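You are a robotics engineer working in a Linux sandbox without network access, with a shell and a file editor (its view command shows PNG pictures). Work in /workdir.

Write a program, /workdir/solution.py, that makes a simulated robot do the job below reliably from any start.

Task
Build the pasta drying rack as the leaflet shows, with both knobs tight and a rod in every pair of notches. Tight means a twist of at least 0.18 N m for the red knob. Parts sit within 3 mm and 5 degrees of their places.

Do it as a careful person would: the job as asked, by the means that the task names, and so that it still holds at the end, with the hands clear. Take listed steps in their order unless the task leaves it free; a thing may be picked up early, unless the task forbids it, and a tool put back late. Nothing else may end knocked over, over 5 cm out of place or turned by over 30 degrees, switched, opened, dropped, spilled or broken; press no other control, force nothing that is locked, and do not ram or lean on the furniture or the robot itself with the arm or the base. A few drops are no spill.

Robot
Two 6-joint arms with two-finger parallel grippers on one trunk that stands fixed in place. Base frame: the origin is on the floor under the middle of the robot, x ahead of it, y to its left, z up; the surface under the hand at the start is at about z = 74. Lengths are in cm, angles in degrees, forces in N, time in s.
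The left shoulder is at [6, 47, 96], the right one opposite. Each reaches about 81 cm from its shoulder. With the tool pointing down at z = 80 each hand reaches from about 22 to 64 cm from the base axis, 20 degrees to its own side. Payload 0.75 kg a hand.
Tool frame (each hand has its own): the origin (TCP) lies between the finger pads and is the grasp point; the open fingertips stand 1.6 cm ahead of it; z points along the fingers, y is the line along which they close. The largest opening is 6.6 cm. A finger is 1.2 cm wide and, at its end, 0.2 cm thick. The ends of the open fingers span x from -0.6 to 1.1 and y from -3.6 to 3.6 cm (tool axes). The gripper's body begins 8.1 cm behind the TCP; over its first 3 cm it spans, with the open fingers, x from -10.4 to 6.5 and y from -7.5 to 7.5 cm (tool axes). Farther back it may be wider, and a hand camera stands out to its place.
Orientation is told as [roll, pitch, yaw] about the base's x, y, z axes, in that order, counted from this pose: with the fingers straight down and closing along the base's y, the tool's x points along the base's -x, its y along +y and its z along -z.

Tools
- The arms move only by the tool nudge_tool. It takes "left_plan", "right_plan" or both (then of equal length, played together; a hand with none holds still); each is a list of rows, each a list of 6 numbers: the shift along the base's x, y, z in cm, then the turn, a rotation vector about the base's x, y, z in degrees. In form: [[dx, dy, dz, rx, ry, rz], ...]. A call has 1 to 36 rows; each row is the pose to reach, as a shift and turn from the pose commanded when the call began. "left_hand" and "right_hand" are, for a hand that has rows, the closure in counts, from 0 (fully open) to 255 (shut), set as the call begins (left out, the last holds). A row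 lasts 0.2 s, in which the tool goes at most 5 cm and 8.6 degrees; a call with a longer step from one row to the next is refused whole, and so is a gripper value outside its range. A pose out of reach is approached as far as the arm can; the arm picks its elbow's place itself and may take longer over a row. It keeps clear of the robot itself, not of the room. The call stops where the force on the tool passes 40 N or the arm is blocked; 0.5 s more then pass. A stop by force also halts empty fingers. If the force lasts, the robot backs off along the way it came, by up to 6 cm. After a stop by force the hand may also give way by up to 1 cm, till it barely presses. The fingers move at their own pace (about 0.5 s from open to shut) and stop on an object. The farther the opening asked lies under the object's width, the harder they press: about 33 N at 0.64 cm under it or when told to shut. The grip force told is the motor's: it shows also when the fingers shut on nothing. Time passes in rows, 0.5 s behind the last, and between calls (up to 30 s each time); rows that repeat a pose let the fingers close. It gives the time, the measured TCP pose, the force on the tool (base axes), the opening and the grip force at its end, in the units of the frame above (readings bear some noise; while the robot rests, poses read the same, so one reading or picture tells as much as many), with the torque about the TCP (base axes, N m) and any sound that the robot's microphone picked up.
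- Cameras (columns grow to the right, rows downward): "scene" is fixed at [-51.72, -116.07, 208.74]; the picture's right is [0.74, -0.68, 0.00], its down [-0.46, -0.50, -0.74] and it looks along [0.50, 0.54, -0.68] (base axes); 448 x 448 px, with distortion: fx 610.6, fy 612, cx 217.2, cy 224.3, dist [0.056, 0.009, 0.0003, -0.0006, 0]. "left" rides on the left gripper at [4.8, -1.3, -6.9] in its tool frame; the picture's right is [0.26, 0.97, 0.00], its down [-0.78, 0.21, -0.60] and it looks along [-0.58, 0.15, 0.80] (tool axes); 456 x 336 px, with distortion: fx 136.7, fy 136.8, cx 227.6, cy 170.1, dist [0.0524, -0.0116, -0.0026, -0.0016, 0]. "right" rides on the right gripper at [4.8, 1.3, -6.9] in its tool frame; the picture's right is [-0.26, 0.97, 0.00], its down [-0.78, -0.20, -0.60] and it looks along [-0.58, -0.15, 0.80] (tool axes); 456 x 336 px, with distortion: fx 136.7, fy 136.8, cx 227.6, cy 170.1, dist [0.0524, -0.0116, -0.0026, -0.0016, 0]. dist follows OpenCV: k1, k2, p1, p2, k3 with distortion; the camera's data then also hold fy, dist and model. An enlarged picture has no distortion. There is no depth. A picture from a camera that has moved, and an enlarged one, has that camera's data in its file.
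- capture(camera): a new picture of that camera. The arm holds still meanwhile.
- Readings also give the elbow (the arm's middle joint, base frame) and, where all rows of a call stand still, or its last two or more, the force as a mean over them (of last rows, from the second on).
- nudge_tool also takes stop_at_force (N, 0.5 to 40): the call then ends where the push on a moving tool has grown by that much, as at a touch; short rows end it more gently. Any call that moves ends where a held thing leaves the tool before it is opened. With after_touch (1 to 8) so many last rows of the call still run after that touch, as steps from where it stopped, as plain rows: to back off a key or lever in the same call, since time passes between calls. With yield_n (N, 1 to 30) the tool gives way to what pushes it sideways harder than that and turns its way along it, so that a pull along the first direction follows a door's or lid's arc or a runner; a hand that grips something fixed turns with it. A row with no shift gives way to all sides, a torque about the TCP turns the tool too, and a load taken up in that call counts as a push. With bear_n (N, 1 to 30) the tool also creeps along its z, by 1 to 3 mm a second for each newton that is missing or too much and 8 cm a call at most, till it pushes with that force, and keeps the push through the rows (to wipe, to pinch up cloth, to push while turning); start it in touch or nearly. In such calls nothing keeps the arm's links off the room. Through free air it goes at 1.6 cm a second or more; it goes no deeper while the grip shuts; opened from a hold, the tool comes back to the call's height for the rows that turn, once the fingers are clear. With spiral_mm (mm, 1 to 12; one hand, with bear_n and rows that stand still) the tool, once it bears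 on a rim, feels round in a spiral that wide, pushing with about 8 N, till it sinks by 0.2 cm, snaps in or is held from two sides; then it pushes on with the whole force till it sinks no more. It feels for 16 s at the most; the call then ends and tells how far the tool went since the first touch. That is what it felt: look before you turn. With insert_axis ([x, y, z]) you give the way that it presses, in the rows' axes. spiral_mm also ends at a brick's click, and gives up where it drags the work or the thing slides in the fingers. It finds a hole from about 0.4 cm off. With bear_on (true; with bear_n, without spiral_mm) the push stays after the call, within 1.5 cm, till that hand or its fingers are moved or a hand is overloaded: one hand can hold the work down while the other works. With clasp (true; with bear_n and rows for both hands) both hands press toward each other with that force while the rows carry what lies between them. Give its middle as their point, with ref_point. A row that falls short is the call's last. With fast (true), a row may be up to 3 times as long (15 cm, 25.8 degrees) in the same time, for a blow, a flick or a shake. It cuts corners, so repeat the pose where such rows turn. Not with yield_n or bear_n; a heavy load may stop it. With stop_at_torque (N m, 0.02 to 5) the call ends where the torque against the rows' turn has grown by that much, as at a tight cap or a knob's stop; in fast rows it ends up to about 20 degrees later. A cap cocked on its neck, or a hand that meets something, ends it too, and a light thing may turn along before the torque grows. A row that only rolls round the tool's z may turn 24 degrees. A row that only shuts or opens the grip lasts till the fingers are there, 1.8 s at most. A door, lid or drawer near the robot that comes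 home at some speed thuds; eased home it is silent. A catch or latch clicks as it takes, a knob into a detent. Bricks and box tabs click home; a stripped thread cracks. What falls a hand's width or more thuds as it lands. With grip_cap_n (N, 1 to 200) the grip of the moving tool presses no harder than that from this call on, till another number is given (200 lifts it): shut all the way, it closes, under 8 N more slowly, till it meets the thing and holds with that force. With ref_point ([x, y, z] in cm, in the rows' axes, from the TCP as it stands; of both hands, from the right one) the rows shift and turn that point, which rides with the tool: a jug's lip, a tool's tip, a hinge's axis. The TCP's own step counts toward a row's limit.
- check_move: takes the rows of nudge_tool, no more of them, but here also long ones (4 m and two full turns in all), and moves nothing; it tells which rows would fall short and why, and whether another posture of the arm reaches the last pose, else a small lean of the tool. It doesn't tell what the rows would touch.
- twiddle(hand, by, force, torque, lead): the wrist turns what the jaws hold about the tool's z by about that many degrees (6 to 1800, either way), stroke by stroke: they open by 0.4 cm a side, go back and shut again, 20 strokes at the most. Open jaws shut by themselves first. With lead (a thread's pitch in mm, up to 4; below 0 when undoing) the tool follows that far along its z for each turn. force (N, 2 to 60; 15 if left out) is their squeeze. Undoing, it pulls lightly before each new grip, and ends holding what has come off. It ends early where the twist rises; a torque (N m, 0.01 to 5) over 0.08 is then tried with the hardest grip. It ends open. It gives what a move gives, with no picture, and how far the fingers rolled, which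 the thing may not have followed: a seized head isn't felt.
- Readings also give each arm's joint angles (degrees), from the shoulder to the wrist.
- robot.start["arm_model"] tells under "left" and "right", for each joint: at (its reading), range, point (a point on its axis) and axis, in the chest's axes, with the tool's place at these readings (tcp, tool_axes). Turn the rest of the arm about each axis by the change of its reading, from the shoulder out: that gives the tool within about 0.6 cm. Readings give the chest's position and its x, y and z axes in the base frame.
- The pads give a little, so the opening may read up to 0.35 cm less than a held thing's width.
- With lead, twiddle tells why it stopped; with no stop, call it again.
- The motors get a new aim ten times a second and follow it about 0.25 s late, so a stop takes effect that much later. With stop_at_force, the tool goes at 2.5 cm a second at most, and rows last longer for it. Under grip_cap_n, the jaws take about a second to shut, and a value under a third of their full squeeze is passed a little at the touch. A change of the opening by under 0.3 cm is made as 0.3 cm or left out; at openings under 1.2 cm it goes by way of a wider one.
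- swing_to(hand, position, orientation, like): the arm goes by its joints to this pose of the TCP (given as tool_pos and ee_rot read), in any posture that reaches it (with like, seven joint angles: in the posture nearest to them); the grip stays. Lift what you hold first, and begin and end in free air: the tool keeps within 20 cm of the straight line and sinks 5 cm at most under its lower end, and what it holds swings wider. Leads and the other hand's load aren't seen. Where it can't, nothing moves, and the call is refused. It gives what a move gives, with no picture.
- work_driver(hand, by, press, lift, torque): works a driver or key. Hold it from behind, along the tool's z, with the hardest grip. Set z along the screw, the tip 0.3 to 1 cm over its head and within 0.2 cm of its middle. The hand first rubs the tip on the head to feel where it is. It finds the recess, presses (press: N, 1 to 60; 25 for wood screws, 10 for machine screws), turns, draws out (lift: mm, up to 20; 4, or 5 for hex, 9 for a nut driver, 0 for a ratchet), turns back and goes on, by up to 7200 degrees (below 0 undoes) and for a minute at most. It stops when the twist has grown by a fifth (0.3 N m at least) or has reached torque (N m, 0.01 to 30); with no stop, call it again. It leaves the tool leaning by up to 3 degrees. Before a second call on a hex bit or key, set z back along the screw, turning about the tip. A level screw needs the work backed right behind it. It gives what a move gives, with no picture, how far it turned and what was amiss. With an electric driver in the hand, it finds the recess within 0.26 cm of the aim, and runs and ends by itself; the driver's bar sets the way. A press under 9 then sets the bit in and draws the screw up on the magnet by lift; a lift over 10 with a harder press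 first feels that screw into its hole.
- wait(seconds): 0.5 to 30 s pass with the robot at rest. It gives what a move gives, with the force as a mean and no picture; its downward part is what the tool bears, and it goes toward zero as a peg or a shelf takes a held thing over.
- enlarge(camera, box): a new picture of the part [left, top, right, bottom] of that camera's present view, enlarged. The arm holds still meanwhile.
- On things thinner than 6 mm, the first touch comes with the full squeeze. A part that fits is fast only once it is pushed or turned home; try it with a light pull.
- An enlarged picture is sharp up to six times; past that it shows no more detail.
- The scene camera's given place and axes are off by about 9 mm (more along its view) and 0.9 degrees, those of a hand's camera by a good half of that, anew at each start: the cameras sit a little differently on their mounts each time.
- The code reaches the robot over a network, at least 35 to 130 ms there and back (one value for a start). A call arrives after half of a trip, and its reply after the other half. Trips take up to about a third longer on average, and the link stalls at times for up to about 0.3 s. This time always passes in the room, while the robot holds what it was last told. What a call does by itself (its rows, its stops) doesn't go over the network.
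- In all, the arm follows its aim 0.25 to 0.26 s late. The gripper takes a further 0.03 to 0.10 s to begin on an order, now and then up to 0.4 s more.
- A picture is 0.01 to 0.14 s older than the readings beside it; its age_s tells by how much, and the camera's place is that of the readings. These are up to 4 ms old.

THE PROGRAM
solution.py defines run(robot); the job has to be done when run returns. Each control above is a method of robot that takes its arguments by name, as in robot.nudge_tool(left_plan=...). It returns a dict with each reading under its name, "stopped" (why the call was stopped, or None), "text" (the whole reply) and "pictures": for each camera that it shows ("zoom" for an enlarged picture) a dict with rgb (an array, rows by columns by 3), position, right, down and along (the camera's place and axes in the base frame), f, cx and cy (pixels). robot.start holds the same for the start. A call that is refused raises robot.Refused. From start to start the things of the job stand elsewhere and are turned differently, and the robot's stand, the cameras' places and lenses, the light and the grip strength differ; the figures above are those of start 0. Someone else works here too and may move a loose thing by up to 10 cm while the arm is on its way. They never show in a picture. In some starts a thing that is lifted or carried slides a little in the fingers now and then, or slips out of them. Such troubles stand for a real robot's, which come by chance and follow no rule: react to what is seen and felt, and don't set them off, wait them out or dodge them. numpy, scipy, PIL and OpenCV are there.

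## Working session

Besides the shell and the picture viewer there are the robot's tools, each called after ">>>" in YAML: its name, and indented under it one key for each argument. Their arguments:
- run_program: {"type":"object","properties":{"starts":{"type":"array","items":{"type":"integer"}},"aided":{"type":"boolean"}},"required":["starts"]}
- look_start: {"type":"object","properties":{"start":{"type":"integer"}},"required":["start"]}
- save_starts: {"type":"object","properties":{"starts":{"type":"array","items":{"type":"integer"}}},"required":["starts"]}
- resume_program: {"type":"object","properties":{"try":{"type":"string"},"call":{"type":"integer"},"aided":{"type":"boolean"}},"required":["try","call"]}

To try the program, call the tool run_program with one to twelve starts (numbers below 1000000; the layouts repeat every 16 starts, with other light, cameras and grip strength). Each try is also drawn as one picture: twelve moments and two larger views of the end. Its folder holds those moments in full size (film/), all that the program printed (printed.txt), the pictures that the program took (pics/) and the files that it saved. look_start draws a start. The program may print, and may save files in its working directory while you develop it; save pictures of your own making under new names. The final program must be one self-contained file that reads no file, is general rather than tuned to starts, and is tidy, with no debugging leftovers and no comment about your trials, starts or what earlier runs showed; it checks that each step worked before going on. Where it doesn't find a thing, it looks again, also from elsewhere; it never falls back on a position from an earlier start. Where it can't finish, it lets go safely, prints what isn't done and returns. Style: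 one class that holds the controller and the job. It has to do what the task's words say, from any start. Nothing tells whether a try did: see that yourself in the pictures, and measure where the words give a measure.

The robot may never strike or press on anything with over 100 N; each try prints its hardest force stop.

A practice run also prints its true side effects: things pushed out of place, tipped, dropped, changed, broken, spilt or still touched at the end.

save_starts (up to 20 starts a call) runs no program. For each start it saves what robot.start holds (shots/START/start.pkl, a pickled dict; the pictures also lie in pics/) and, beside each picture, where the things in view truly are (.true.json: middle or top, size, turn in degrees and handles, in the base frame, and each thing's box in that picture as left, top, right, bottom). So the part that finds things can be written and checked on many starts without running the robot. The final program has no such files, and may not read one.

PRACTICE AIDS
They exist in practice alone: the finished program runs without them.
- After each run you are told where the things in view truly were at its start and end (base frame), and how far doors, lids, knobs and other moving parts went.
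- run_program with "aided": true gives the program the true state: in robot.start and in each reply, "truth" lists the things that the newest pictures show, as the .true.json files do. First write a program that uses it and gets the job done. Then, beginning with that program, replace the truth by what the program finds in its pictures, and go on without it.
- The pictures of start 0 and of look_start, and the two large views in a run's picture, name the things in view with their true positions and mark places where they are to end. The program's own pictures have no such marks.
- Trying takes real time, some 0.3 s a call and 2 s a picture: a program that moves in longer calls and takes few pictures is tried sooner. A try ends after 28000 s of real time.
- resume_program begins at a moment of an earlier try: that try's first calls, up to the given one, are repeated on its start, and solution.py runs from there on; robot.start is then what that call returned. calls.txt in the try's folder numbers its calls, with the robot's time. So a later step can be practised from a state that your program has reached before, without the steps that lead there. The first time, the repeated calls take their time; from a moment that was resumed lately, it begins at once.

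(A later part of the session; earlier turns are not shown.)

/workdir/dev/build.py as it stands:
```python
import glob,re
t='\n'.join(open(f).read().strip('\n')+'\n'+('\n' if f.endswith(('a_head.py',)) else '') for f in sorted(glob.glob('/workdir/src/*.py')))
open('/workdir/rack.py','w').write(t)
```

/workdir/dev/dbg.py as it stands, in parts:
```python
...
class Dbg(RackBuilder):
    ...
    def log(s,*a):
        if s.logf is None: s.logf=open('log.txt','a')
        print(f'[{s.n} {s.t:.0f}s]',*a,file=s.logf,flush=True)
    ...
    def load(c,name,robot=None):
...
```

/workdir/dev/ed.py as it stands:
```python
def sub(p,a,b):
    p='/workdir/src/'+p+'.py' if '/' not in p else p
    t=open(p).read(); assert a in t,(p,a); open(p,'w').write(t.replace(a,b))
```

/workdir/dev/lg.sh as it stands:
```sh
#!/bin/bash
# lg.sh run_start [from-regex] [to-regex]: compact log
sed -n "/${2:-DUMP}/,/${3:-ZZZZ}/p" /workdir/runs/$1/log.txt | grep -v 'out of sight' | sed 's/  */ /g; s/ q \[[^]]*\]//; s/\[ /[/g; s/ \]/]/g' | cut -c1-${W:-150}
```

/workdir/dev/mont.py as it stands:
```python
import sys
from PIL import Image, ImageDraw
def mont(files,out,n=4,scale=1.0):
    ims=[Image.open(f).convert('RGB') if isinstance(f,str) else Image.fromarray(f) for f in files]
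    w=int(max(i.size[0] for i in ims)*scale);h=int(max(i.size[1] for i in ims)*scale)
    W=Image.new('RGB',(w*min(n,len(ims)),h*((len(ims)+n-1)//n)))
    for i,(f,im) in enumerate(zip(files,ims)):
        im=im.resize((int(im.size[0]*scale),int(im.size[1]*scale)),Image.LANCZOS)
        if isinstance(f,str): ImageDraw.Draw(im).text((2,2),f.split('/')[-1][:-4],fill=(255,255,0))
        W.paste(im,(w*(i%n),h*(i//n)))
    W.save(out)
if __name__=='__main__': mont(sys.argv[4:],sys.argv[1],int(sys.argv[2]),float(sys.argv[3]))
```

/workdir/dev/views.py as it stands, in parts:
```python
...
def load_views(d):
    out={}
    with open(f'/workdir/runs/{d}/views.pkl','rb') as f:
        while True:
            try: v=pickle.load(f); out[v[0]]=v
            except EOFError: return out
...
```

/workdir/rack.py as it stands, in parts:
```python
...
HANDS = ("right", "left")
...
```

```bash
cd /workdir; for s in 17 19 20; do tail -12 runs/027_start$s/log.txt | cut -c1-200; done; grep -h SETBACK runs/027_start*/log.txt | cut -c1-220 | head -50
```

```text
    ~~~~~~~~~^^^^^^
  File "/workdir/dev/dbg.py", line 54, in fill
    s.log('FILL',seat.kind); super().fill(seat); s.log('FILLED',seat.part.name,f'{s.misfit(seat):.2f}',tw(gap(s.target(seat),s.where(seat.part)))); s.dump(f'f{sum(x.part is not None for x in s.seats):
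                             ~~~~~~~~~~~~^^^^^^
  File "/workdir/rack.py", line 1750, in fill
    self.tighten(seat)
    ~~~~~~~~~~~~^^^^^^
  File "/workdir/rack.py", line 1731, in tighten
    frictions += [arm.twist] * (height > 0.15 and not down)
                 ~~~~~~~~~~~~^~~~~~~~~~~~~~~~~~~~~~~~~~~~~~
TypeError: can't multiply sequence by non-int of type 'numpy.bool'

    ~~~~~~~~~^^^^^^
  File "/workdir/dev/dbg.py", line 54, in fill
    s.log('FILL',seat.kind); super().fill(seat); s.log('FILLED',seat.part.name,f'{s.misfit(seat):.2f}',tw(gap(s.target(seat),s.where(seat.part)))); s.dump(f'f{sum(x.part is not None for x in s.seats):
                             ~~~~~~~~~~~~^^^^^^
  File "/workdir/rack.py", line 1750, in fill
    self.tighten(seat)
    ~~~~~~~~~~~~^^^^^^
  File "/workdir/rack.py", line 1731, in tighten
    frictions += [arm.twist] * (height > 0.15 and not down)
                 ~~~~~~~~~~~~^~~~~~~~~~~~~~~~~~~~~~~~~~~~~~
TypeError: can't multiply sequence by non-int of type 'numpy.bool'

    ~~~~~~~~~^^^^^^
  File "/workdir/dev/dbg.py", line 54, in fill
    s.log('FILL',seat.kind); super().fill(seat); s.log('FILLED',seat.part.name,f'{s.misfit(seat):.2f}',tw(gap(s.target(seat),s.where(seat.part)))); s.dump(f'f{sum(x.part is not None for x in s.seats):
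                             ~~~~~~~~~~~~^^^^^^
  File "/workdir/rack.py", line 1750, in fill
    self.tighten(seat)
    ~~~~~~~~~~~~^^^^^^
  File "/workdir/rack.py", line 1731, in tighten
    frictions += [arm.twist] * (height > 0.15 and not down)
                 ~~~~~~~~~~~~^~~~~~~~~~~~~~~~~~~~~~~~~~~~~~
TypeError: can't multiply sequence by non-int of type 'numpy.bool'

[44 49s] SETBACK RuntimeError('the base is not in sight') ['recover']
[66 77s] SETBACK RuntimeError('the base is not in sight') ['recover']
[88 104s] SETBACK RuntimeError('the base is not in sight') ['recover']
[110 130s] SETBACK RuntimeError('the base is not in sight') ['recover']
[132 158s] SETBACK RuntimeError('the base is not in sight') ['recover']
[154 184s] SETBACK RuntimeError('the base is not in sight') ['recover']
[176 211s] SETBACK RuntimeError('the base is not in sight') ['recover']
[198 238s] SETBACK RuntimeError('the base is not in sight') ['recover']
[124 144s] SETBACK RuntimeError('the right arm found no way') ['assemble', 'fill', 'fit_part', 'travel']
[209 256s] SETBACK RuntimeError('bearer 2 slipped out of the right hand') ['assemble', 'fill', 'fit_part', 'travel', 'drive', 'play', 'drop']
[116 123s] SETBACK RuntimeError('tray 1 does not show in the right hand') ['assemble', 'fill', 'fit_part', 'look_at_seat', 'in_hand']
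[154 176s] SETBACK RuntimeError('base 1 is not where it was') ['assemble', 'fill', 'fit_part', 'look_at_seat']
[176 205s] SETBACK RuntimeError('tray 1 does not show in the right hand') ['assemble', 'fill', 'fit_part', 'look_at_seat', 'in_hand']
[198 235s] SETBACK RuntimeError('tray 1 does not show in the right hand') ['assemble', 'fill', 'fit_part', 'look_at_seat', 'in_hand']
[220 265s] SETBACK RuntimeError('base 1 is not where it was') ['assemble', 'fill', 'fit_part', 'look_at_seat']
[242 294s] SETBACK RuntimeError('tray 1 does not show in the right hand') ['assemble', 'fill', 'fit_part', 'look_at_seat', 'in_hand']
[264 325s] SETBACK RuntimeError('base 1 is not where it was') ['assemble', 'fill', 'fit_part', 'look_at_seat']
[286 354s] SETBACK RuntimeError('base 1 is not where it was') ['assemble', 'fill', 'fit_part', 'look_at_seat']
[180 214s] SETBACK RuntimeError("bearer 2 can't be fitted as it is held") ['assemble', 'fill', 'fit_part']
[184 227s] SETBACK RuntimeError("bearer 2 can't be fitted as it is held") ['assemble', 'fill', 'fit_part']
[161 180s] SETBACK RuntimeError('upright 1 is not where it was') ['assemble', 'fill', 'fetch', 'pick', 'close_on', 'mislay']
[85 113s] SETBACK RuntimeError('the right arm found no way') ['assemble', 'fill', 'fit_part', 'travel']
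[89 121s] SETBACK RuntimeError('the right arm found no way') ['recover', 'inspect', 'look_over', 'travel']
[202 213s] SETBACK RuntimeError('upright 2 has slid in the fingers') ['assemble', 'fill', 'fit_part', 'look_at_seat']
[291 309s] SETBACK RuntimeError('bearer 2 has slid in the fingers') ['assemble', 'fill', 'fit_part', 'look_at_seat']
[163 190s] SETBACK RuntimeError('upright 1 slipped out of the right hand') ['assemble', 'fill', 'fit_part', 'travel', 'drive', 'play', 'drop']
[181 202s] SETBACK RuntimeError('upright 1 has slid in the fingers') ['assemble', 'fill', 'fit_part', 'lower_into', 'line_up', 'look_at_seat']
[73 86s] SETBACK RuntimeError('knob 2 is not where it was') ['assemble', 'prepare_site', 'park', 'pick', 'close_on', 'mislay']
[270 307s] SETBACK RuntimeError('upright 1 does not go in') ['assemble', 'fill', 'fit_part']
[294 335s] SETBACK RuntimeError('upright 1 has slid in the fingers') ['assemble', 'fill', 'fit_part', 'lower_into', 'line_up', 'look_at_seat']
```

```bash
cd /workdir/dev; cat > /tmp/e.py <<'E'
from ed import sub
sub('k_job','''            frictions += [arm.twist] * (height > 0.15 and not down)
''','''            if height > 0.15 and not down:
                frictions.append(arm.twist)
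''')
E
PYTHONPATH=.:$PYTHONPATH python3 /tmp/e.py; python3 build.py; grep -n '\] \* ' ../src/*.py | cut -c1-170; cd ..; W=170 dev/lg.sh 027_start16 "1 " "DUMP" | grep -v drive | head -50; cat dev/views.py; cat src/c_vision.py
```

```text
../src/c_vision.py:65:                hit = np.linalg.norm(origin[:2] + entry[:, None] * way[:, :2], axis=1) < radius
../src/c_vision.py:99:        normal = tangent[:, ::-1] * (-1, 1)
../src/c_vision.py:120:        line = edges.pixels[:, None] + offsets[:, None] * edges.normal[:, None]
../src/f_motion.py:68:        straight = np.flatnonzero((np.abs(bends[1:]) < 0.2) | (bends[1:] * bends[:-1] < 0))
../src/g_plan.py:25:        points = [carry(links[6], spheres[:, :3]), carry(links[3], along * (-1, 0, 0)), carry(links[1], along[2:] * (0, 0, 1))]
../src/h_survey.py:18:            layers[seen] += weight[seen, None] * self.likeness(colours, view.green)
../src/h_survey.py:66:        x, y = np.mgrid[-size:size + 1, -size:size + 1] * CELL
../src/h_survey.py:119:        layer = layers[..., material] + layers[..., STEEL] * (kind == "base" and self.seats[0].done)
../src/k_job.py:269:        furthest, steps = 0, [self.recover] * any(part.lost for part in self.parts) + [self.assemble]
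[4 3s] v 1 left OK q=0.76/0.61 n=104 d [0.3 0.42 0.48 -0.12 -0.16 0.21]
[6 4s] v 2 left OK q=0.80/0.59 n=104 d [-0. 0. 0.02 0.08 -0.04 0.03]
[8 7s] v 3 left OK q=0.82/0.59 n=104 d [0. 0.01 0.01 -0.02 -0.03 0.04]
[10 8s] v 4 left OK q=0.65/0.27 n=104 d [-0. 0.01 0.02 0.01 -0.02 0.03]
[12 10s] v 5 right BAD q=0.16/0.16 n=104 d [0.65 0.45 0.03 -0.05 -0.05 -0.24]
[14 12s] v 6 right BAD q=0.10/0.02 n=104 d [0.49 0.31 0.34 -0.16 0.09 0.1]
[16 14s] v 7 right BAD q=0.16/0.15 n=104 d [0.65 0.44 0.03 -0.06 -0.04 -0.23]
[18 15s] v 8 right BAD q=0.08/0.04 n=104 d [0.23 0.16 0.13 -0.06 0.07 -0.04]
[20 18s] v 9 right BAD q=0.16/0.15 n=104 d [0.65 0.44 0.03 -0.07 -0.03 -0.21]
[22 19s] v 10 right BAD q=0.20/0.16 n=104 d [0.65 0.44 0.05 -0.09 -0.02 -0.21]
[22 19s] v 2 rod 1 OK q=0.84/0.50 n=140 d [-0.06 0.67 -0.08 2.3 0.17 0.77]
[22 19s] v 1 rod 1 OK q=0.82/0.50 n=129 d [0.61 -0.74 0.38 -0.32 2.35 -0.72]
[22 19s] v 6 rod 1 BAD q=0.13/0.07 n=104 d [-0.12 0.07 0.03 1.85 1. 0.68]
[22 19s] v 3 rod 2 OK q=0.87/0.50 n=141 d [0.32 -1.11 0.27 -7.99 0.42 -0.53]
[22 19s] v 4 rod 2 BAD q=0.02/0.03 n=130 d [0.01 0. 0.02 -0.01 0.05 0.01]
[22 19s] v 2 rod 2 OK q=0.56/0.06 n=139 d [-1.04 0.54 0. 0.22 2.65 0.42]
[22 19s] v 3 rod 3 OK q=0.83/0.50 n=126 d [-0.44 -0.91 0.48 -5.41 1.43 -0.41]
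[22 19s] v 2 rod 3 OK q=0.75/0.06 n=198 d [-0.76 0.51 -0.32 0.25 0.71 0.09]
[22 19s] v 4 rod 3 OK q=0.72/0.17 n=76 d [0.03 -0.07 0.11 -0.08 0.14 -0.02]
[22 19s] v 2 rod 4 OK q=0.86/0.50 n=147 d [0.1 -0.21 0.03 0.27 0.03 -0.02]
[22 19s] v 1 rod 4 OK q=0.83/0.50 n=127 d [0.26 -0.05 0.49 -0.39 1.9 -0.02]
[22 19s] v 6 rod 4 BAD q=0.08/0.06 n=108 d [0.11 -0.26 0.07 0.3 0.09 -0.19]
[22 19s] v 2 rod 5 OK q=0.86/0.50 n=154 d [0.11 -0.37 -0.24 0.33 0.37 -0.02]
[22 19s] v 4 rod 5 OK q=0.54/0.03 n=114 d [1.78 0.78 0.87 -0.37 1.59 0.68]
[22 19s] v 1 rod 5 OK q=0.81/0.41 n=124 d [-0.29 -0.18 -0.16 -0.08 -0.43 -0.09]
[22 19s] v 2 rod 6 OK q=0.85/0.50 n=170 d [0.34 -1.14 -0.56 4.8 2.45 -0.05]
[22 19s] v 4 rod 6 BAD q=0.17/0.02 n=34 d [1.09 0.58 0.55 0.03 -0.11 0.19]
[22 19s] v 1 rod 6 OK q=0.84/0.50 n=125 d [-0.01 0.02 0.13 -0.19 0.24 0.03]
[22 19s] v 2 rod 7 OK q=0.86/0.50 n=162 d [0.25 -0.79 -0.73 4.53 2.21 -0.01]
[22 19s] v 4 rod 7 OK q=0.54/0.04 n=107 d [1.01 0.45 0.56 -0.2 0.56 0.2]
[22 19s] v 1 rod 7 OK q=0.83/0.50 n=123 d [-0.17 -0.12 -0.19 0.05 -0.44 -0.09]
[22 19s] v 2 tray 1 OK q=0.67/0.28 n=134 d [0.92 -0.87 0.04 -0.05 -0.04 0.41]
[22 19s] v 5 tray 1 BAD q=0.10/0.05 n=127 d [0.36 0.95 0.44 0.29 -0.64 1.19]
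[22 19s] v 3 tray 1 BAD q=0.04/0.05 n=70 d [0. 0.01 -0.02 0.02 0. 0.]
[22 19s] v 5 knob 1 OK q=0.82/0.50 n=18 d [0.02 0.03 0.21 0.01 -0.21 0.05]
[22 19s] v 10 knob 2 OK q=0.87/0.50 n=31 d [-0. 0.09 -0.11 -0.02 -0.05 -0.05]
[22 19s] v 7 knob 2 OK q=0.71/0.49 n=30 d [0.77 0.1 -0.09 -0.19 -0.2 0.98]
[22 19s] v 6 knob 2 OK q=0.84/0.50 n=24 d [0.68 -0.33 -0.34 0.41 0.43 1.19]
[22 19s] right bias [0.63 0.01 -0.07 -0.37 0.17 2.63] sd [0.54 0.28 0.29 0.31 0.36 0.75] cam [4.8 1.39 -7.17]
[22 19s] left bias [-0.23 -0.19 -0.07 0.29 0.29 -3.39] sd [0.31 0.21 0.25 0.2 0.28 0.18] cam [4.46 -1.77 -7.36]
[22 19s] base 1 LOST [0. 0. 1.52] 0.0 on None
[22 19s] tray 1 [69.32 3.34 74.89] 10.4 on None
[22 19s] upright 1 LOST [0. 0. 8.8] 0.0 on None
[22 19s] upright 2 LOST [0. 0. 8.8] 0.0 on None
[22 19s] bearer 1 LOST [0. 0. 0.9] 0.0 on None
[22 19s] bearer 2 LOST [0. 0. 0.9] 0.0 on None
[22 19s] knob 1 [79.67 -1.14 75.1] 0.0 on None
[22 19s] knob 2 [28.36 -50.38 75.1] -0.0 on None
[22 19s] rod 1 [41.84 12. 74.9] 6.0 on None
[22 19s] rod 2 [43.46 37.38 76.67] 18.1 on None
from dbg import *
def load_views(d):
    out={}
    with open(f'/workdir/runs/{d}/views.pkl','rb') as f:
        while True:
            try: v=pickle.load(f); out[v[0]]=v
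            except EOFError: return out
def restore(b,rec):
    id,arm,image,green,focal,centre,joints,cov,states=rec
    by={t.name:t for t in b.things}
    for t,(pose,parent,lost,bias,opening) in zip(b.things,states):
        t.pose=pose; t.parent=by.get(parent); t.lost=lost
        if t.kind=='arm': t.bias=bias; t.opening=opening; t.shape=b.finger_shape(opening); t.joints=joints[t.name]
    for a in b.arms: a.load=next((p for p in b.parts if p.parent is a),None)
    b.cov=cov.astype(float)
    v=SimpleNamespace(arm=by[arm],image=image.astype(np.float32),green=green,focal=focal,centre=centre,joints=joints,size=np.array(image.shape[1::-1]),id=id,canvas=np.clip(255*(image/255)**0.8,0,255).astype(np.uint8))
    return v
def rectify(b,v,frame,xr,zr,ppc=100,step=0.5):
    X,Z=np.meshgrid(np.arange(*xr,1/ppc),np.arange(zr[1],zr[0],-1/ppc))
    P=np.stack([X,0*X,Z],-1)
    px=b.project(v,carry(invert(b.where(v.arm.camera,v))@frame,P)).astype(np.float32)
    im=cv2.remap(v.canvas,px,None,cv2.INTER_CUBIC)
    for x in np.arange(np.ceil(xr[0]/step)*step,xr[1],step):
        c=int((x-xr[0])*ppc); im[::4,c]=(0,255,255); cv2.putText(im,f'{x:g}',(c+1,10),0,0.33,(255,255,0))
    for z in np.arange(np.ceil(zr[0]/step)*step,zr[1],step):
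        r=min(int((zr[1]-z)*ppc),len(im)-1); im[r,::4]=(0,255,255); cv2.putText(im,f'{z:g}',(0,r-1),0,0.33,(255,255,0))
    return im[...,::-1]
    # ------------------------------------------------------------------ fitting models to pictures

    @staticmethod
    def project(view, points):
        return points[..., :2] / np.maximum(points[..., 2:], 0.3) * view.focal + view.centre

    @staticmethod
    def rays(view, pixels):
        return np.c_[(pixels - view.centre) / view.focal, np.ones(len(pixels))]

    @staticmethod
    def likeness(colours, green):
        """How much colours look like each material, given the table's colour in this camera."""
        colours = np.maximum(colours, 0) + 4
        u = np.log(colours[..., 0] / colours[..., 1]) - green[0] - 0.27
        v = np.log(colours[..., 2] / colours[..., 1]) - green[1] - 0.15
        light = np.log(colours.sum(-1) / 3 / green[2])
        redness = u + 0.55 * v
        red = ramp(redness, 0.38, 0.5)
        grey = ramp(np.abs(u), 0.16, 0.09) * ramp(v, -0.2, -0.12)
        black = grey * ramp(light, -0.3, -0.55)
        pine = ramp(u, -0.04, 0.04) * ramp(v, -0.09, -0.17) * ramp(redness, 0.1, 0.02)
        walnut = ramp(u, 0.02, 0.1) * ramp(redness, -0.02, 0.06) * ramp(light, 0.35, 0.1)
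        walnut = np.maximum(walnut, ramp(light, -0.65, -0.9) * ramp(u, -0.2, -0.08)) * (1 - red)
        return np.stack([pine, walnut, red, grey * ramp(light, -0.6, -0.3), black, np.ones_like(u),
                         ramp(u, -0.06, -0.16)], -1)

    @staticmethod
    def cast(things, rays):
        """Depth, material and face normal of what each camera ray meets first."""
        depth, material, normal = np.full(len(rays), 1e3), np.full(len(rays), ANY), np.zeros((len(rays), 3))

        def note(index, distance, hit, stuff, face):
            hit = hit & (distance > 0) & (distance < depth[index])
            depth[index[hit]] = distance[hit]
            material[index[hit]] = np.broadcast_to(stuff, hit.shape)[hit]
            normal[index[hit]] = np.broadcast_to(face, hit.shape + (3,))[hit]

        for shape, pose in things:
            origin, way = -pose[:3, 3] @ pose[:3, :3], rays @ pose[:3, :3] + 1e-9
            a, b = (shape.low - origin) / way, (shape.high - origin) / way
            index = np.flatnonzero(np.maximum(np.minimum(a, b).max(1), 0) < np.maximum(a, b).min(1))
            way = way[index]
            if not len(index):
                continue
            if len(shape.materials):
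                slope = (way @ shape.normals.T).reshape(len(way), -1, 6)
                reach = (shape.offsets - shape.normals @ origin).reshape(-1, 6) / slope
                entries = np.where(slope < 0, reach, -1e9)
                entry = entries.max(2)
                entry[(entry > np.where(slope > 0, reach, 1e9).min(2)) | (entry < 0)] = 1e4
                rows, first = np.arange(len(way)), entry.argmin(1)
                face = shape.normals[6 * first + entries[rows, first].argmax(1)] @ pose[:3, :3].T
                note(index, entry[rows, first], True, shape.materials[first], face)
            for (z0, r0), (z1, r1) in zip(shape.profile, shape.profile[1:]):
                taper = (r1 - r0) / (z1 - z0)
                radius, growth = r0 + taper * (origin[2] - z0), taper * way[:, 2]
                square, along = (way[:, :2] ** 2).sum(1) - growth ** 2, way[:, :2] @ origin[:2] - radius * growth
                chord = along ** 2 - square * (origin[:2] @ origin[:2] - radius ** 2)
                entry = (-along - np.sqrt(np.maximum(chord, 0))) / square
                z = origin[2] + entry * way[:, 2]
                note(index, entry, (chord > 0) & (z > z0) & (z < z1), shape.material, -taper * pose[:3, 2])
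            for (z, radius), side in zip([*shape.profile[:1], *shape.profile[-1:]], (-2, 2)):
                entry = (z - origin[2]) / way[:, 2]
                hit = np.linalg.norm(origin[:2] + entry[:, None] * way[:, :2], axis=1) < radius
                note(index, entry, hit, shape.material, side * pose[:3, 2])
        return depth, material, normal

    @staticmethod
    def outline(shape, pose):
        """Points on a shape's edges and on the contours of its round pieces, with their tangents."""
        eye = -pose[:3, 3] @ pose[:3, :3]
        curves = []
        for z, radius in shape.profile:
            angle = np.arange(0, 2 * np.pi, 0.1 / radius)
            curves.append(np.c_[radius * np.cos(angle), radius * np.sin(angle), np.full(len(angle), z)])
        for (z0, r0), (z1, r1) in zip(shape.profile, shape.profile[1:]):
            z, taper = np.arange(z0 + 0.04, z1, 0.09), (r1 - r0) / (z1 - z0)
            grazing = (r0 + taper * (eye[2] - z0)) / np.hypot(*eye[:2])
            for side in (-1, 1) if abs(grazing) < 1 else ():
                angle = np.arctan2(eye[1], eye[0]) + side * np.arccos(grazing)
                curves.append(np.c_[np.outer(r0 + taper * (z - z0), (np.cos(angle), np.sin(angle))), z])
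        curves = [curve for curve in curves if len(curve) > 2]
        return (np.vstack([shape.points] + curves),
                np.vstack([shape.steps] + [np.gradient(curve, axis=0) for curve in curves]))

    def visible_edges(self, view, shape, pose, others):
        """Evenly spread edge points that should show in the picture, and the materials beside them."""
        points, steps = self.outline(shape, pose)
        seen = carry(pose, points)
        pixels = self.project(view, seen)
        tangent = self.project(view, carry(pose, points + steps)) - pixels
        length = np.linalg.norm(tangent, axis=1)
        keep = np.flatnonzero((seen[:, 2] > 1.5) & (pixels > 3).all(1) & (pixels < view.size - 4).all(1)
                              & (length * seen[:, 2] > 0.015 * view.focal))
        spacing = np.clip(length[keep].sum() / 900, 2.5, 7)
        keep = keep[np.diff(np.cumsum(length[keep]) // spacing, prepend=-1) > 0]
        pixels, tangent, distance = pixels[keep], tangent[keep] / length[keep, None], seen[keep, 2]
        normal = tangent[:, ::-1] * (-1, 1)
        probes = np.vstack([pixels + side * normal for side in (-0.1, 0.1, -2.0, 2.0)])
        depth, material, face = [a.reshape((4, len(keep)) + a.shape[1:])
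                                 for a in self.cast([(shape, pose)] + others, self.rays(view, probes))]

        def bends(i, j):
            return np.abs(face[i] - face[j]).sum(1) > 0.5

        border = material[0] != material[1]
        crease = (bends(0, 1) | (np.abs(depth[0] - depth[1]) > 0.3)) & ~bends(0, 2) & ~bends(1, 3)
        good = ((np.abs(depth[:2].min(0) - distance) < 0.15 + 0.012 * distance) & (border | crease)
                & (material[0] == material[2]) & (material[1] == material[3]))
        if BLACK not in shape.materials:
            good &= (material != BLACK).all(0)
        return SimpleNamespace(index=keep[good], points=points[keep[good]], pixels=pixels[good], normal=normal[good],
                               tangent=tangent[good], sides=material[:2, good], border=border[good],
                               outward=(np.sign(depth[3] - depth[2]) * border * view.focal / distance)[good])

    def match_edges(self, view, edges, reach):
        """Adds to each edge point its likeliest places along its normal, within `reach` pixels."""
        offsets = np.arange(-reach - 3, reach + 3.01, 0.5)
        line = edges.pixels[:, None] + offsets[:, None] * edges.normal[:, None]
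        colours = sum(cv2.remap(view.image, (line + side * edges.tangent[:, None]).astype(np.float32), None,
                                cv2.INTER_LINEAR, borderMode=cv2.BORDER_REPLICATE) for side in (-1.2, 0, 1.2)) / 3
        like, rows = self.likeness(colours, view.green), np.arange(len(line))
        before, after = like[rows, :, edges.sides[0]], like[rows, :, edges.sides[1]]
        before, after = [np.where((side == ANY)[:, None], 1 - 0.85 * other, own)
                         for side, own, other in zip(edges.sides, (before, after), (after, before))]
        agreement = (0.5 * (before[:, :-12] + before[:, 2:-10]) + 0.03) * (0.5 * (after[:, 12:] + after[:, 10:-2]) + 0.03)
        slope = np.linalg.norm(colours[:, 2:] - colours[:, :-2], axis=2)
        left, peak, right = slope[:, 4:-6], slope[:, 5:-5], slope[:, 6:-4]
        strength = np.where(edges.border[:, None], peak ** 2 / (peak ** 2 + 30), 0.5 * peak ** 2 / (peak ** 2 + 120))
        score = strength * agreement * ((peak >= left) & (peak > right))
        best = rows[:, None], np.argsort(-score, 1)[:, :4]
        fine = np.clip(0.25 * (left - right)[best] / np.minimum((left + right - 2 * peak)[best], -1e-6), -0.5, 0.5)
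        edges.found = (edges.pixels * edges.normal).sum(1)[:, None] + offsets[6:-6][best[1]] + fine
        edges.score = score[best]

    def edge_errors(self, view, edges, pose, sigma):
        """Pixel error, weight and derivative by the part's own twist, for each edge point."""
        seen = carry(pose, edges.points)
        misses = edges.found - (self.project(view, seen) * edges.normal).sum(1)[:, None]
        shares = edges.score * np.exp(-0.5 * (misses / sigma) ** 2)
        shares /= shares.sum(1, keepdims=True) + 0.15
        weight = shares.sum(1)
        slope = np.c_[edges.normal, -(edges.normal * seen[:, :2]).sum(1) / seen[:, 2]]
        slope = slope * view.focal / seen[:, 2:] @ pose[:3, :3]
        return (shares * misses).sum(1) / (weight + 1e-9), weight, np.c_[slope, np.cross(edges.points, slope)]

    def fit(self, view, shape, guess, spread, others):
        """Fits a shape whose pose in the camera is `guess` with covariance `spread`; None if out of sight."""
        pose, stiffness, reach = guess, np.linalg.inv(spread), None
        while True:
            edges = self.visible_edges(view, shape, pose, others)
            if edges.border.sum() < 10:
                return None
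            if reach is None:
                self.match_edges(view, edges, 3)
                slope = self.edge_errors(view, edges, pose, 1)[2]
                reach = int(np.clip(2.5 * np.sqrt(np.percentile((slope @ spread * slope).sum(1), 80)), 5, 40))
            self.match_edges(view, edges, reach)
            for sigma in np.geomspace(max(0.6 * reach, 1), max(0.2 * reach, 0.7), 6):
                error, weight, slope = self.edge_errors(view, edges, pose, sigma)
                pull = slope.T * weight / (2 * sigma) ** 2
                back = stiffness @ to_twist(invert(pose) @ guess)
                pose = pose @ to_pose(np.linalg.solve(pull @ slope + stiffness, pull @ error + back))
            if reach <= 3:
                break
            reach = max(3, int(reach / 2.2))
        error, weight, slope = self.edge_errors(view, edges, pose, 0.8)
        pull = slope.T * weight / 1.2 ** 2
        swell = edges.outward * weight / 1.2 ** 2  # the whole outline may look a hair thicker or thinner
        pull -= np.outer(slope.T @ swell, swell) / (swell @ edges.outward + (0.012 + 0.0007 * guess[2, 3]) ** -2)
        rim = slope[edges.border]
        weakest = eigvalsh(rim.T * weight[edges.border] @ rim + stiffness, rim.T @ rim + 2 * stiffness)[0]
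        return SimpleNamespace(pose=pose, information=pull @ slope, gradient=pull @ error, edges=edges, weight=weight,
                               count=len(rim), quality=float(weight[edges.border].mean()), weakest=weakest)
```

```bash
cd /workdir; python3 dev/mont.py /tmp/m.png 4 0.8 runs/027_start16/v00[1-9].jpg runs/027_start16/v010.jpg
```

```text
(no output)
```

View /tmp/m.png

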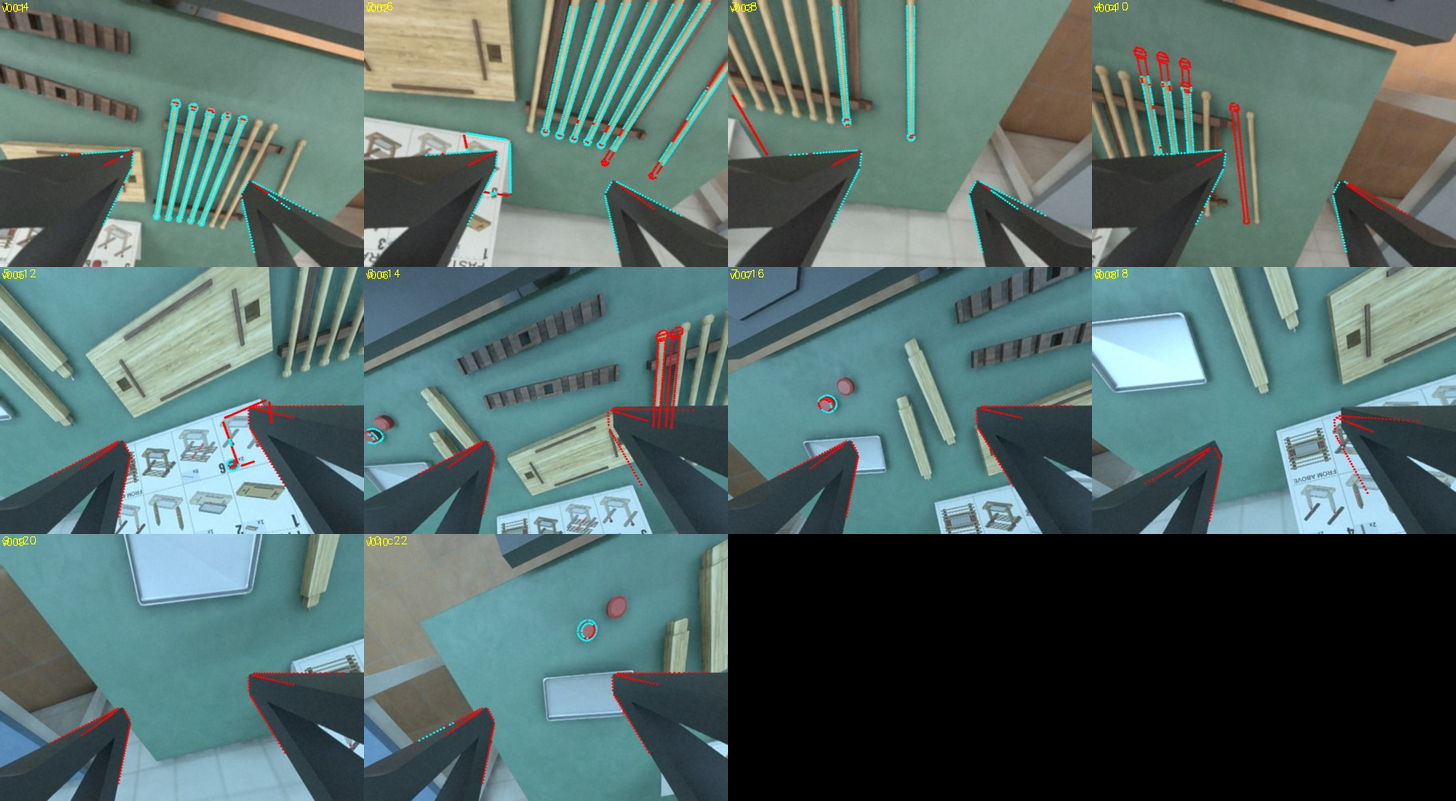

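>>> save_starts:
  starts: [1000,1001,1002,1003,1004,1005,1006,1007,1008,1009,1010,1011,1012,1013,1014,1015,1016,1017,1018,1019]

```text
shots/1000: start.pkl, pics/000_scene.true.json, pics/000_right.true.json, pics/000_left.true.json
shots/1001: start.pkl, pics/000_scene.true.json, pics/000_right.true.json, pics/000_left.true.json
shots/1002: start.pkl, pics/000_scene.true.json, pics/000_right.true.json, pics/000_left.true.json
shots/1003: start.pkl, pics/000_scene.true.json, pics/000_right.true.json, pics/000_left.true.json
shots/1004: start.pkl, pics/000_scene.true.json, pics/000_right.true.json, pics/000_left.true.json
shots/1005: start.pkl, pics/000_scene.true.json, pics/000_right.true.json, pics/000_left.true.json
shots/1006: start.pkl, pics/000_scene.true.json, pics/000_right.true.json, pics/000_left.true.json
shots/1007: start.pkl, pics/000_scene.true.json, pics/000_right.true.json, pics/000_left.true.json
shots/1008: start.pkl, pics/000_scene.true.json, pics/000_right.true.json, pics/000_left.true.json
shots/1009: start.pkl, pics/000_scene.true.json, pics/000_right.true.json, pics/000_left.true.json
shots/1010: start.pkl, pics/000_scene.true.json, pics/000_right.true.json, pics/000_left.true.json
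shots/1011: start.pkl, pics/000_scene.true.json, pics/000_right.true.json, pics/000_left.true.json
shots/1012: start.pkl, pics/000_scene.true.json, pics/000_right.true.json, pics/000_left.true.json
shots/1013: start.pkl, pics/000_scene.true.json, pics/000_right.true.json, pics/000_left.true.json
shots/1014: start.pkl, pics/000_scene.true.json, pics/000_right.true.json, pics/000_left.true.json
shots/1015: start.pkl, pics/000_scene.true.json, pics/000_right.true.json, pics/000_left.true.json
shots/1016: start.pkl, pics/000_scene.true.json, pics/000_right.true.json, pics/000_left.true.json
shots/1017: start.pkl, pics/000_scene.true.json, pics/000_right.true.json, pics/000_left.true.json
shots/1018: start.pkl, pics/000_scene.true.json, pics/000_right.true.json, pics/000_left.true.json
shots/1019: start.pkl, pics/000_scene.true.json, pics/000_right.true.json, pics/000_left.true.json
```

>>> save_starts:
  starts: [1020,1021,1022,1023,1024,1025,1026,1027,1028,1029,1030,1031,1032,1033,1034,1035,1036,1037,1038,1039]

```text
shots/1020: start.pkl, pics/000_scene.true.json, pics/000_right.true.json, pics/000_left.true.json
shots/1021: start.pkl, pics/000_scene.true.json, pics/000_right.true.json, pics/000_left.true.json
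shots/1022: start.pkl, pics/000_scene.true.json, pics/000_right.true.json, pics/000_left.true.json
shots/1023: start.pkl, pics/000_scene.true.json, pics/000_right.true.json, pics/000_left.true.json
shots/1024: start.pkl, pics/000_scene.true.json, pics/000_right.true.json, pics/000_left.true.json
shots/1025: start.pkl, pics/000_scene.true.json, pics/000_right.true.json, pics/000_left.true.json
shots/1026: start.pkl, pics/000_scene.true.json, pics/000_right.true.json, pics/000_left.true.json
shots/1027: start.pkl, pics/000_scene.true.json, pics/000_right.true.json, pics/000_left.true.json
shots/1028: start.pkl, pics/000_scene.true.json, pics/000_right.true.json, pics/000_left.true.json
shots/1029: start.pkl, pics/000_scene.true.json, pics/000_right.true.json, pics/000_left.true.json
shots/1030: start.pkl, pics/000_scene.true.json, pics/000_right.true.json, pics/000_left.true.json
shots/1031: start.pkl, pics/000_scene.true.json, pics/000_right.true.json, pics/000_left.true.json
shots/1032: start.pkl, pics/000_scene.true.json, pics/000_right.true.json, pics/000_left.true.json
shots/1033: start.pkl, pics/000_scene.true.json, pics/000_right.true.json, pics/000_left.true.json
shots/1034: start.pkl, pics/000_scene.true.json, pics/000_right.true.json, pics/000_left.true.json
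shots/1035: start.pkl, pics/000_scene.true.json, pics/000_right.true.json, pics/000_left.true.json
shots/1036: start.pkl, pics/000_scene.true.json, pics/000_right.true.json, pics/000_left.true.json
shots/1037: start.pkl, pics/000_scene.true.json, pics/000_right.true.json, pics/000_left.true.json
shots/1038: start.pkl, pics/000_scene.true.json, pics/000_right.true.json, pics/000_left.true.json
shots/1039: start.pkl, pics/000_scene.true.json, pics/000_right.true.json, pics/000_left.true.json
```

>>> save_starts:
  starts: [1040,1041,1042,1043,1044,1045,1046,1047,1048,1049,1050,1051,1052,1053,1054,1055,1056,1057,1058,1059]

```text
shots/1040: start.pkl, pics/000_scene.true.json, pics/000_right.true.json, pics/000_left.true.json
shots/1041: start.pkl, pics/000_scene.true.json, pics/000_right.true.json, pics/000_left.true.json
shots/1042: start.pkl, pics/000_scene.true.json, pics/000_right.true.json, pics/000_left.true.json
shots/1043: start.pkl, pics/000_scene.true.json, pics/000_right.true.json, pics/000_left.true.json
shots/1044: start.pkl, pics/000_scene.true.json, pics/000_right.true.json, pics/000_left.true.json
shots/1045: start.pkl, pics/000_scene.true.json, pics/000_right.true.json, pics/000_left.true.json
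shots/1046: start.pkl, pics/000_scene.true.json, pics/000_right.true.json, pics/000_left.true.json
shots/1047: start.pkl, pics/000_scene.true.json, pics/000_right.true.json, pics/000_left.true.json
shots/1048: start.pkl, pics/000_scene.true.json, pics/000_right.true.json, pics/000_left.true.json
shots/1049: start.pkl, pics/000_scene.true.json, pics/000_right.true.json, pics/000_left.true.json
shots/1050: start.pkl, pics/000_scene.true.json, pics/000_right.true.json, pics/000_left.true.json
shots/1051: start.pkl, pics/000_scene.true.json, pics/000_right.true.json, pics/000_left.true.json
shots/1052: start.pkl, pics/000_scene.true.json, pics/000_right.true.json, pics/000_left.true.json
shots/1053: start.pkl, pics/000_scene.true.json, pics/000_right.true.json, pics/000_left.true.json
shots/1054: start.pkl, pics/000_scene.true.json, pics/000_right.true.json, pics/000_left.true.json
shots/1055: start.pkl, pics/000_scene.true.json, pics/000_right.true.json, pics/000_left.true.json
shots/1056: start.pkl, pics/000_scene.true.json, pics/000_right.true.json, pics/000_left.true.json
shots/1057: start.pkl, pics/000_scene.true.json, pics/000_right.true.json, pics/000_left.true.json
shots/1058: start.pkl, pics/000_scene.true.json, pics/000_right.true.json, pics/000_left.true.json
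shots/1059: start.pkl, pics/000_scene.true.json, pics/000_right.true.json, pics/000_left.true.json
```

```bash
cd /workdir/dev; cat > /tmp/c1.py <<'E'
from dbg import *
import glob
rows=[];tiles=[]
for d in sorted(glob.glob('/workdir/shots/*/start.pkl'),key=lambda p:int(p.split('/')[3])):
    s=pickle.load(open(d,'rb'))
    for h in HANDS:
        im=cv2.GaussianBlur(s['pictures'][h]['rgb'].astype(np.float32),(0,0),1)
        c=im[20:170,100:356].reshape(-1,3)+4
        uv=np.log(c[:,[0,2]]/c[:,[1]])
        k=uv[:,0]<np.percentile(uv[:,0],45)
        g=np.median(uv[k],0); L=np.median(c[k].mean(1))
        f=np.vstack([im[260:290,60:100].reshape(-1,3)])+4
        rows.append((int(d.split('/')[3]),h=='left',*g,L,*np.median(np.log(f[:,[0,2]]/f[:,[1]]),0),np.median(f)))
        tiles.append(cv2.resize(s['pictures'][h]['rgb'][:,:,::-1],None,fx=0.5,fy=0.5,interpolation=cv2.INTER_AREA))
R=np.array(rows); print(np.percentile(R[:,2:],[0,2,10,50,90,98,100],axis=0))
idx=list(np.argsort(R[:,2])[[0,1,-2,-1]])+list(np.argsort(R[:,3])[[0,1,-2,-1]])+list(np.argsort(R[:,4])[[0,1,-2,-1]])
print(R[idx])
cv2.imwrite('/tmp/m.png',np.vstack([np.hstack([tiles[i] for i in idx[k:k+4]]) for k in (0,4,8)]))
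E
PYTHONPATH=.:$PYTHONPATH python3 /tmp/c1.py
```

```text
[[ -0.31  -0.29  82.44  -0.07  -0.2   22.5 ]
 [ -0.3   -0.21  83.65  -0.06  -0.16  24.98]
 [ -0.28  -0.18  94.8   -0.03  -0.12  31.07]
 [ -0.24  -0.14 107.12   0.01  -0.07  49.6 ]
 [ -0.19  -0.1  130.86   0.06  -0.01 175.45]
 [ -0.17  -0.07 139.14   0.09   0.01 206.11]
 [ -0.14  -0.05 160.03   0.15   0.04 242.2 ]]
[[1000.      1.     -0.31   -0.1   117.43   -0.07   -0.05   26.96]
 [1009.      0.     -0.31   -0.1   101.81   -0.07   -0.01  152.21]
 [1025.      0.     -0.15   -0.2   104.86    0.06   -0.11  181.7 ]
 [1024.      0.     -0.14   -0.19  121.82    0.09   -0.09  202.93]
 [1017.      0.     -0.19   -0.29   92.91    0.06   -0.18  137.66]
 [1044.      1.     -0.17   -0.24  102.63    0.1    -0.2    39.54]
 [   7.      1.     -0.27   -0.05   96.06   -0.03    0.02   46.77]
 [1010.      0.     -0.29   -0.05   97.59   -0.03    0.04  162.27]
 [1027.      1.     -0.24   -0.14   82.44    0.02   -0.07   35.41]
 [   4.      1.     -0.26   -0.18   83.5    -0.01   -0.08  105.45]
 [   6.      1.     -0.25   -0.11  146.79   -0.02   -0.04   59.42]
 [  12.      1.     -0.23   -0.11  160.03    0.06   -0.06   42.57]]
```

View /tmp/m.png

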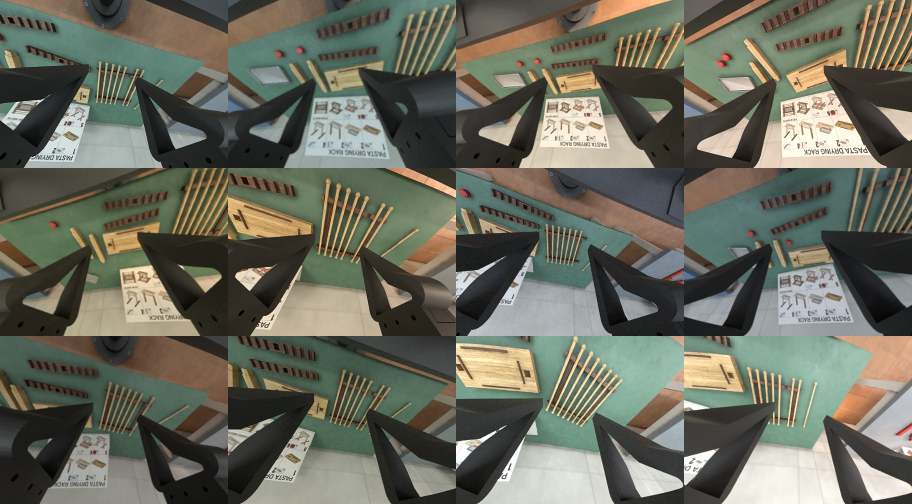

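```bash
cd /workdir/dev; cat > /tmp/c2.py <<'E'
from views import *
def est(im):
    c=im[::3,::3].reshape(-1,3).astype(float)+4
    uv=np.log(c[:,[0,2]]/c[:,[1]])
    k=uv[:,0]<np.percentile(uv[:,0],20)+0.05
    return np.r_[np.median(uv[k],0),np.median(c[k].mean(1)),k.mean()]
for s in range(16,28):
    V=load_views(f'027_start{s}')
    for h in HANDS:
        vs=[v for v in V.values() if v[1]==h]
        E=np.array([est(v[2]) for v in vs[:6]]); G=np.array([v[3] for v in vs])
        print(s,h,np.median(E,0),'used',np.percentile(G,[0,50,100],axis=0).T.ravel())
E
PYTHONPATH=.:$PYTHONPATH python3 /tmp/c2.py; ls ../runs/027_start16/pics | head -5
```

```text
16 right [ -0.57   0.03 107.5    0.42] used [ -0.27  -0.17  -0.16  -0.15  -0.11  -0.1  105.   169.88 197.64]
16 left [ -0.31  -0.12 100.5    0.42] used [ -0.32  -0.31  -0.29  -0.13  -0.12  -0.11  86.38 100.07 114.17]
17 right [ -0.28  -0.1  126.33   0.36] used [ -0.32  -0.27  -0.25  -0.12  -0.09  -0.08  90.16 123.38 141.15]
17 left [ -0.25  -0.12 111.5    0.36] used [ -0.25  -0.25  -0.23  -0.13  -0.12  -0.11 104.33 110.41 120.8 ]
18 right [ -0.24  -0.12 117.83   0.4 ] used [ -0.26  -0.24  -0.21  -0.14  -0.12  -0.1   91.35 115.38 138.7 ]
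18 left [ -0.23  -0.13 116.33   0.4 ] used [ -0.23  -0.23  -0.22  -0.14  -0.13  -0.13 110.15 116.04 120.66]
19 right [ -0.28  -0.12 113.17   0.37] used [ -0.3   -0.28  -0.25  -0.15  -0.12  -0.11  87.22 111.23 131.83]
19 left [ -0.25  -0.13 110.     0.33] used [ -0.26  -0.25  -0.25  -0.13  -0.13  -0.12 107.12 109.72 110.04]
20 right [ -0.28  -0.14 102.5    0.43] used [ -0.28  -0.26  -0.24  -0.16  -0.13  -0.11  78.26 101.62 115.35]
20 left [-0.27 -0.15 88.83  0.42] used [-0.27 -0.26 -0.25 -0.16 -0.15 -0.15 80.01 88.51 95.58]
21 right [ -0.24  -0.16 122.5    0.44] used [ -0.27  -0.23  -0.21  -0.18  -0.15  -0.14  93.79 117.7  140.32]
21 left [ -0.23  -0.18 112.33   0.43] used [ -0.24  -0.23  -0.22  -0.18  -0.18  -0.17 110.64 112.08 126.07]
22 right [ -0.26  -0.12 110.5    0.45] used [ -0.29  -0.26  -0.24  -0.14  -0.12  -0.1   91.95 109.84 124.28]
22 left [ -0.24  -0.13 110.     0.45] used [ -0.25  -0.24  -0.23  -0.14  -0.13  -0.12 100.7  108.57 118.03]
23 right [ -0.25  -0.1  115.33   0.34] used [ -0.27  -0.24  -0.22  -0.13  -0.1   -0.08  91.48 113.12 132.19]
23 left [ -0.29  -0.09 117.17   0.32] used [ -0.29  -0.28  -0.28  -0.09  -0.09  -0.08 105.28 116.55 118.38]
24 right [ -0.21  -0.2  102.33   0.39] used [ -0.22  -0.2   -0.18  -0.22  -0.2   -0.17  91.2  102.72 129.5 ]
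24 left [ -0.23  -0.18 112.33   0.35] used [ -0.23  -0.23  -0.22  -0.19  -0.18  -0.18 107.84 112.   118.74]
25 right [ -0.24  -0.15 113.33   0.45] used [ -0.26  -0.23  -0.2   -0.17  -0.14  -0.13  93.71 115.47 131.89]
25 left [ -0.27  -0.16 113.5    0.43] used [ -0.28  -0.26  -0.25  -0.16  -0.15  -0.15 106.37 116.65 122.59]
26 right [ -0.22  -0.14 114.     0.38] used [ -0.25  -0.21  -0.19  -0.16  -0.13  -0.12  98.71 116.05 134.09]
26 left [ -0.28  -0.15 113.5    0.34] used [ -0.28  -0.28  -0.26  -0.15  -0.15  -0.14 108.44 112.64 117.08]
27 right [-0.17 -0.21 96.83  0.38] used [ -0.19  -0.17  -0.16  -0.22  -0.21  -0.19  77.59  97.7  110.15]
27 left [ -0.26  -0.16 105.83   0.3 ] used [ -0.27  -0.26  -0.25  -0.16  -0.16  -0.15  99.4  107.21 115.42]
000_left.json
000_left.png
000_right.json
000_right.png
000_scene.json
```

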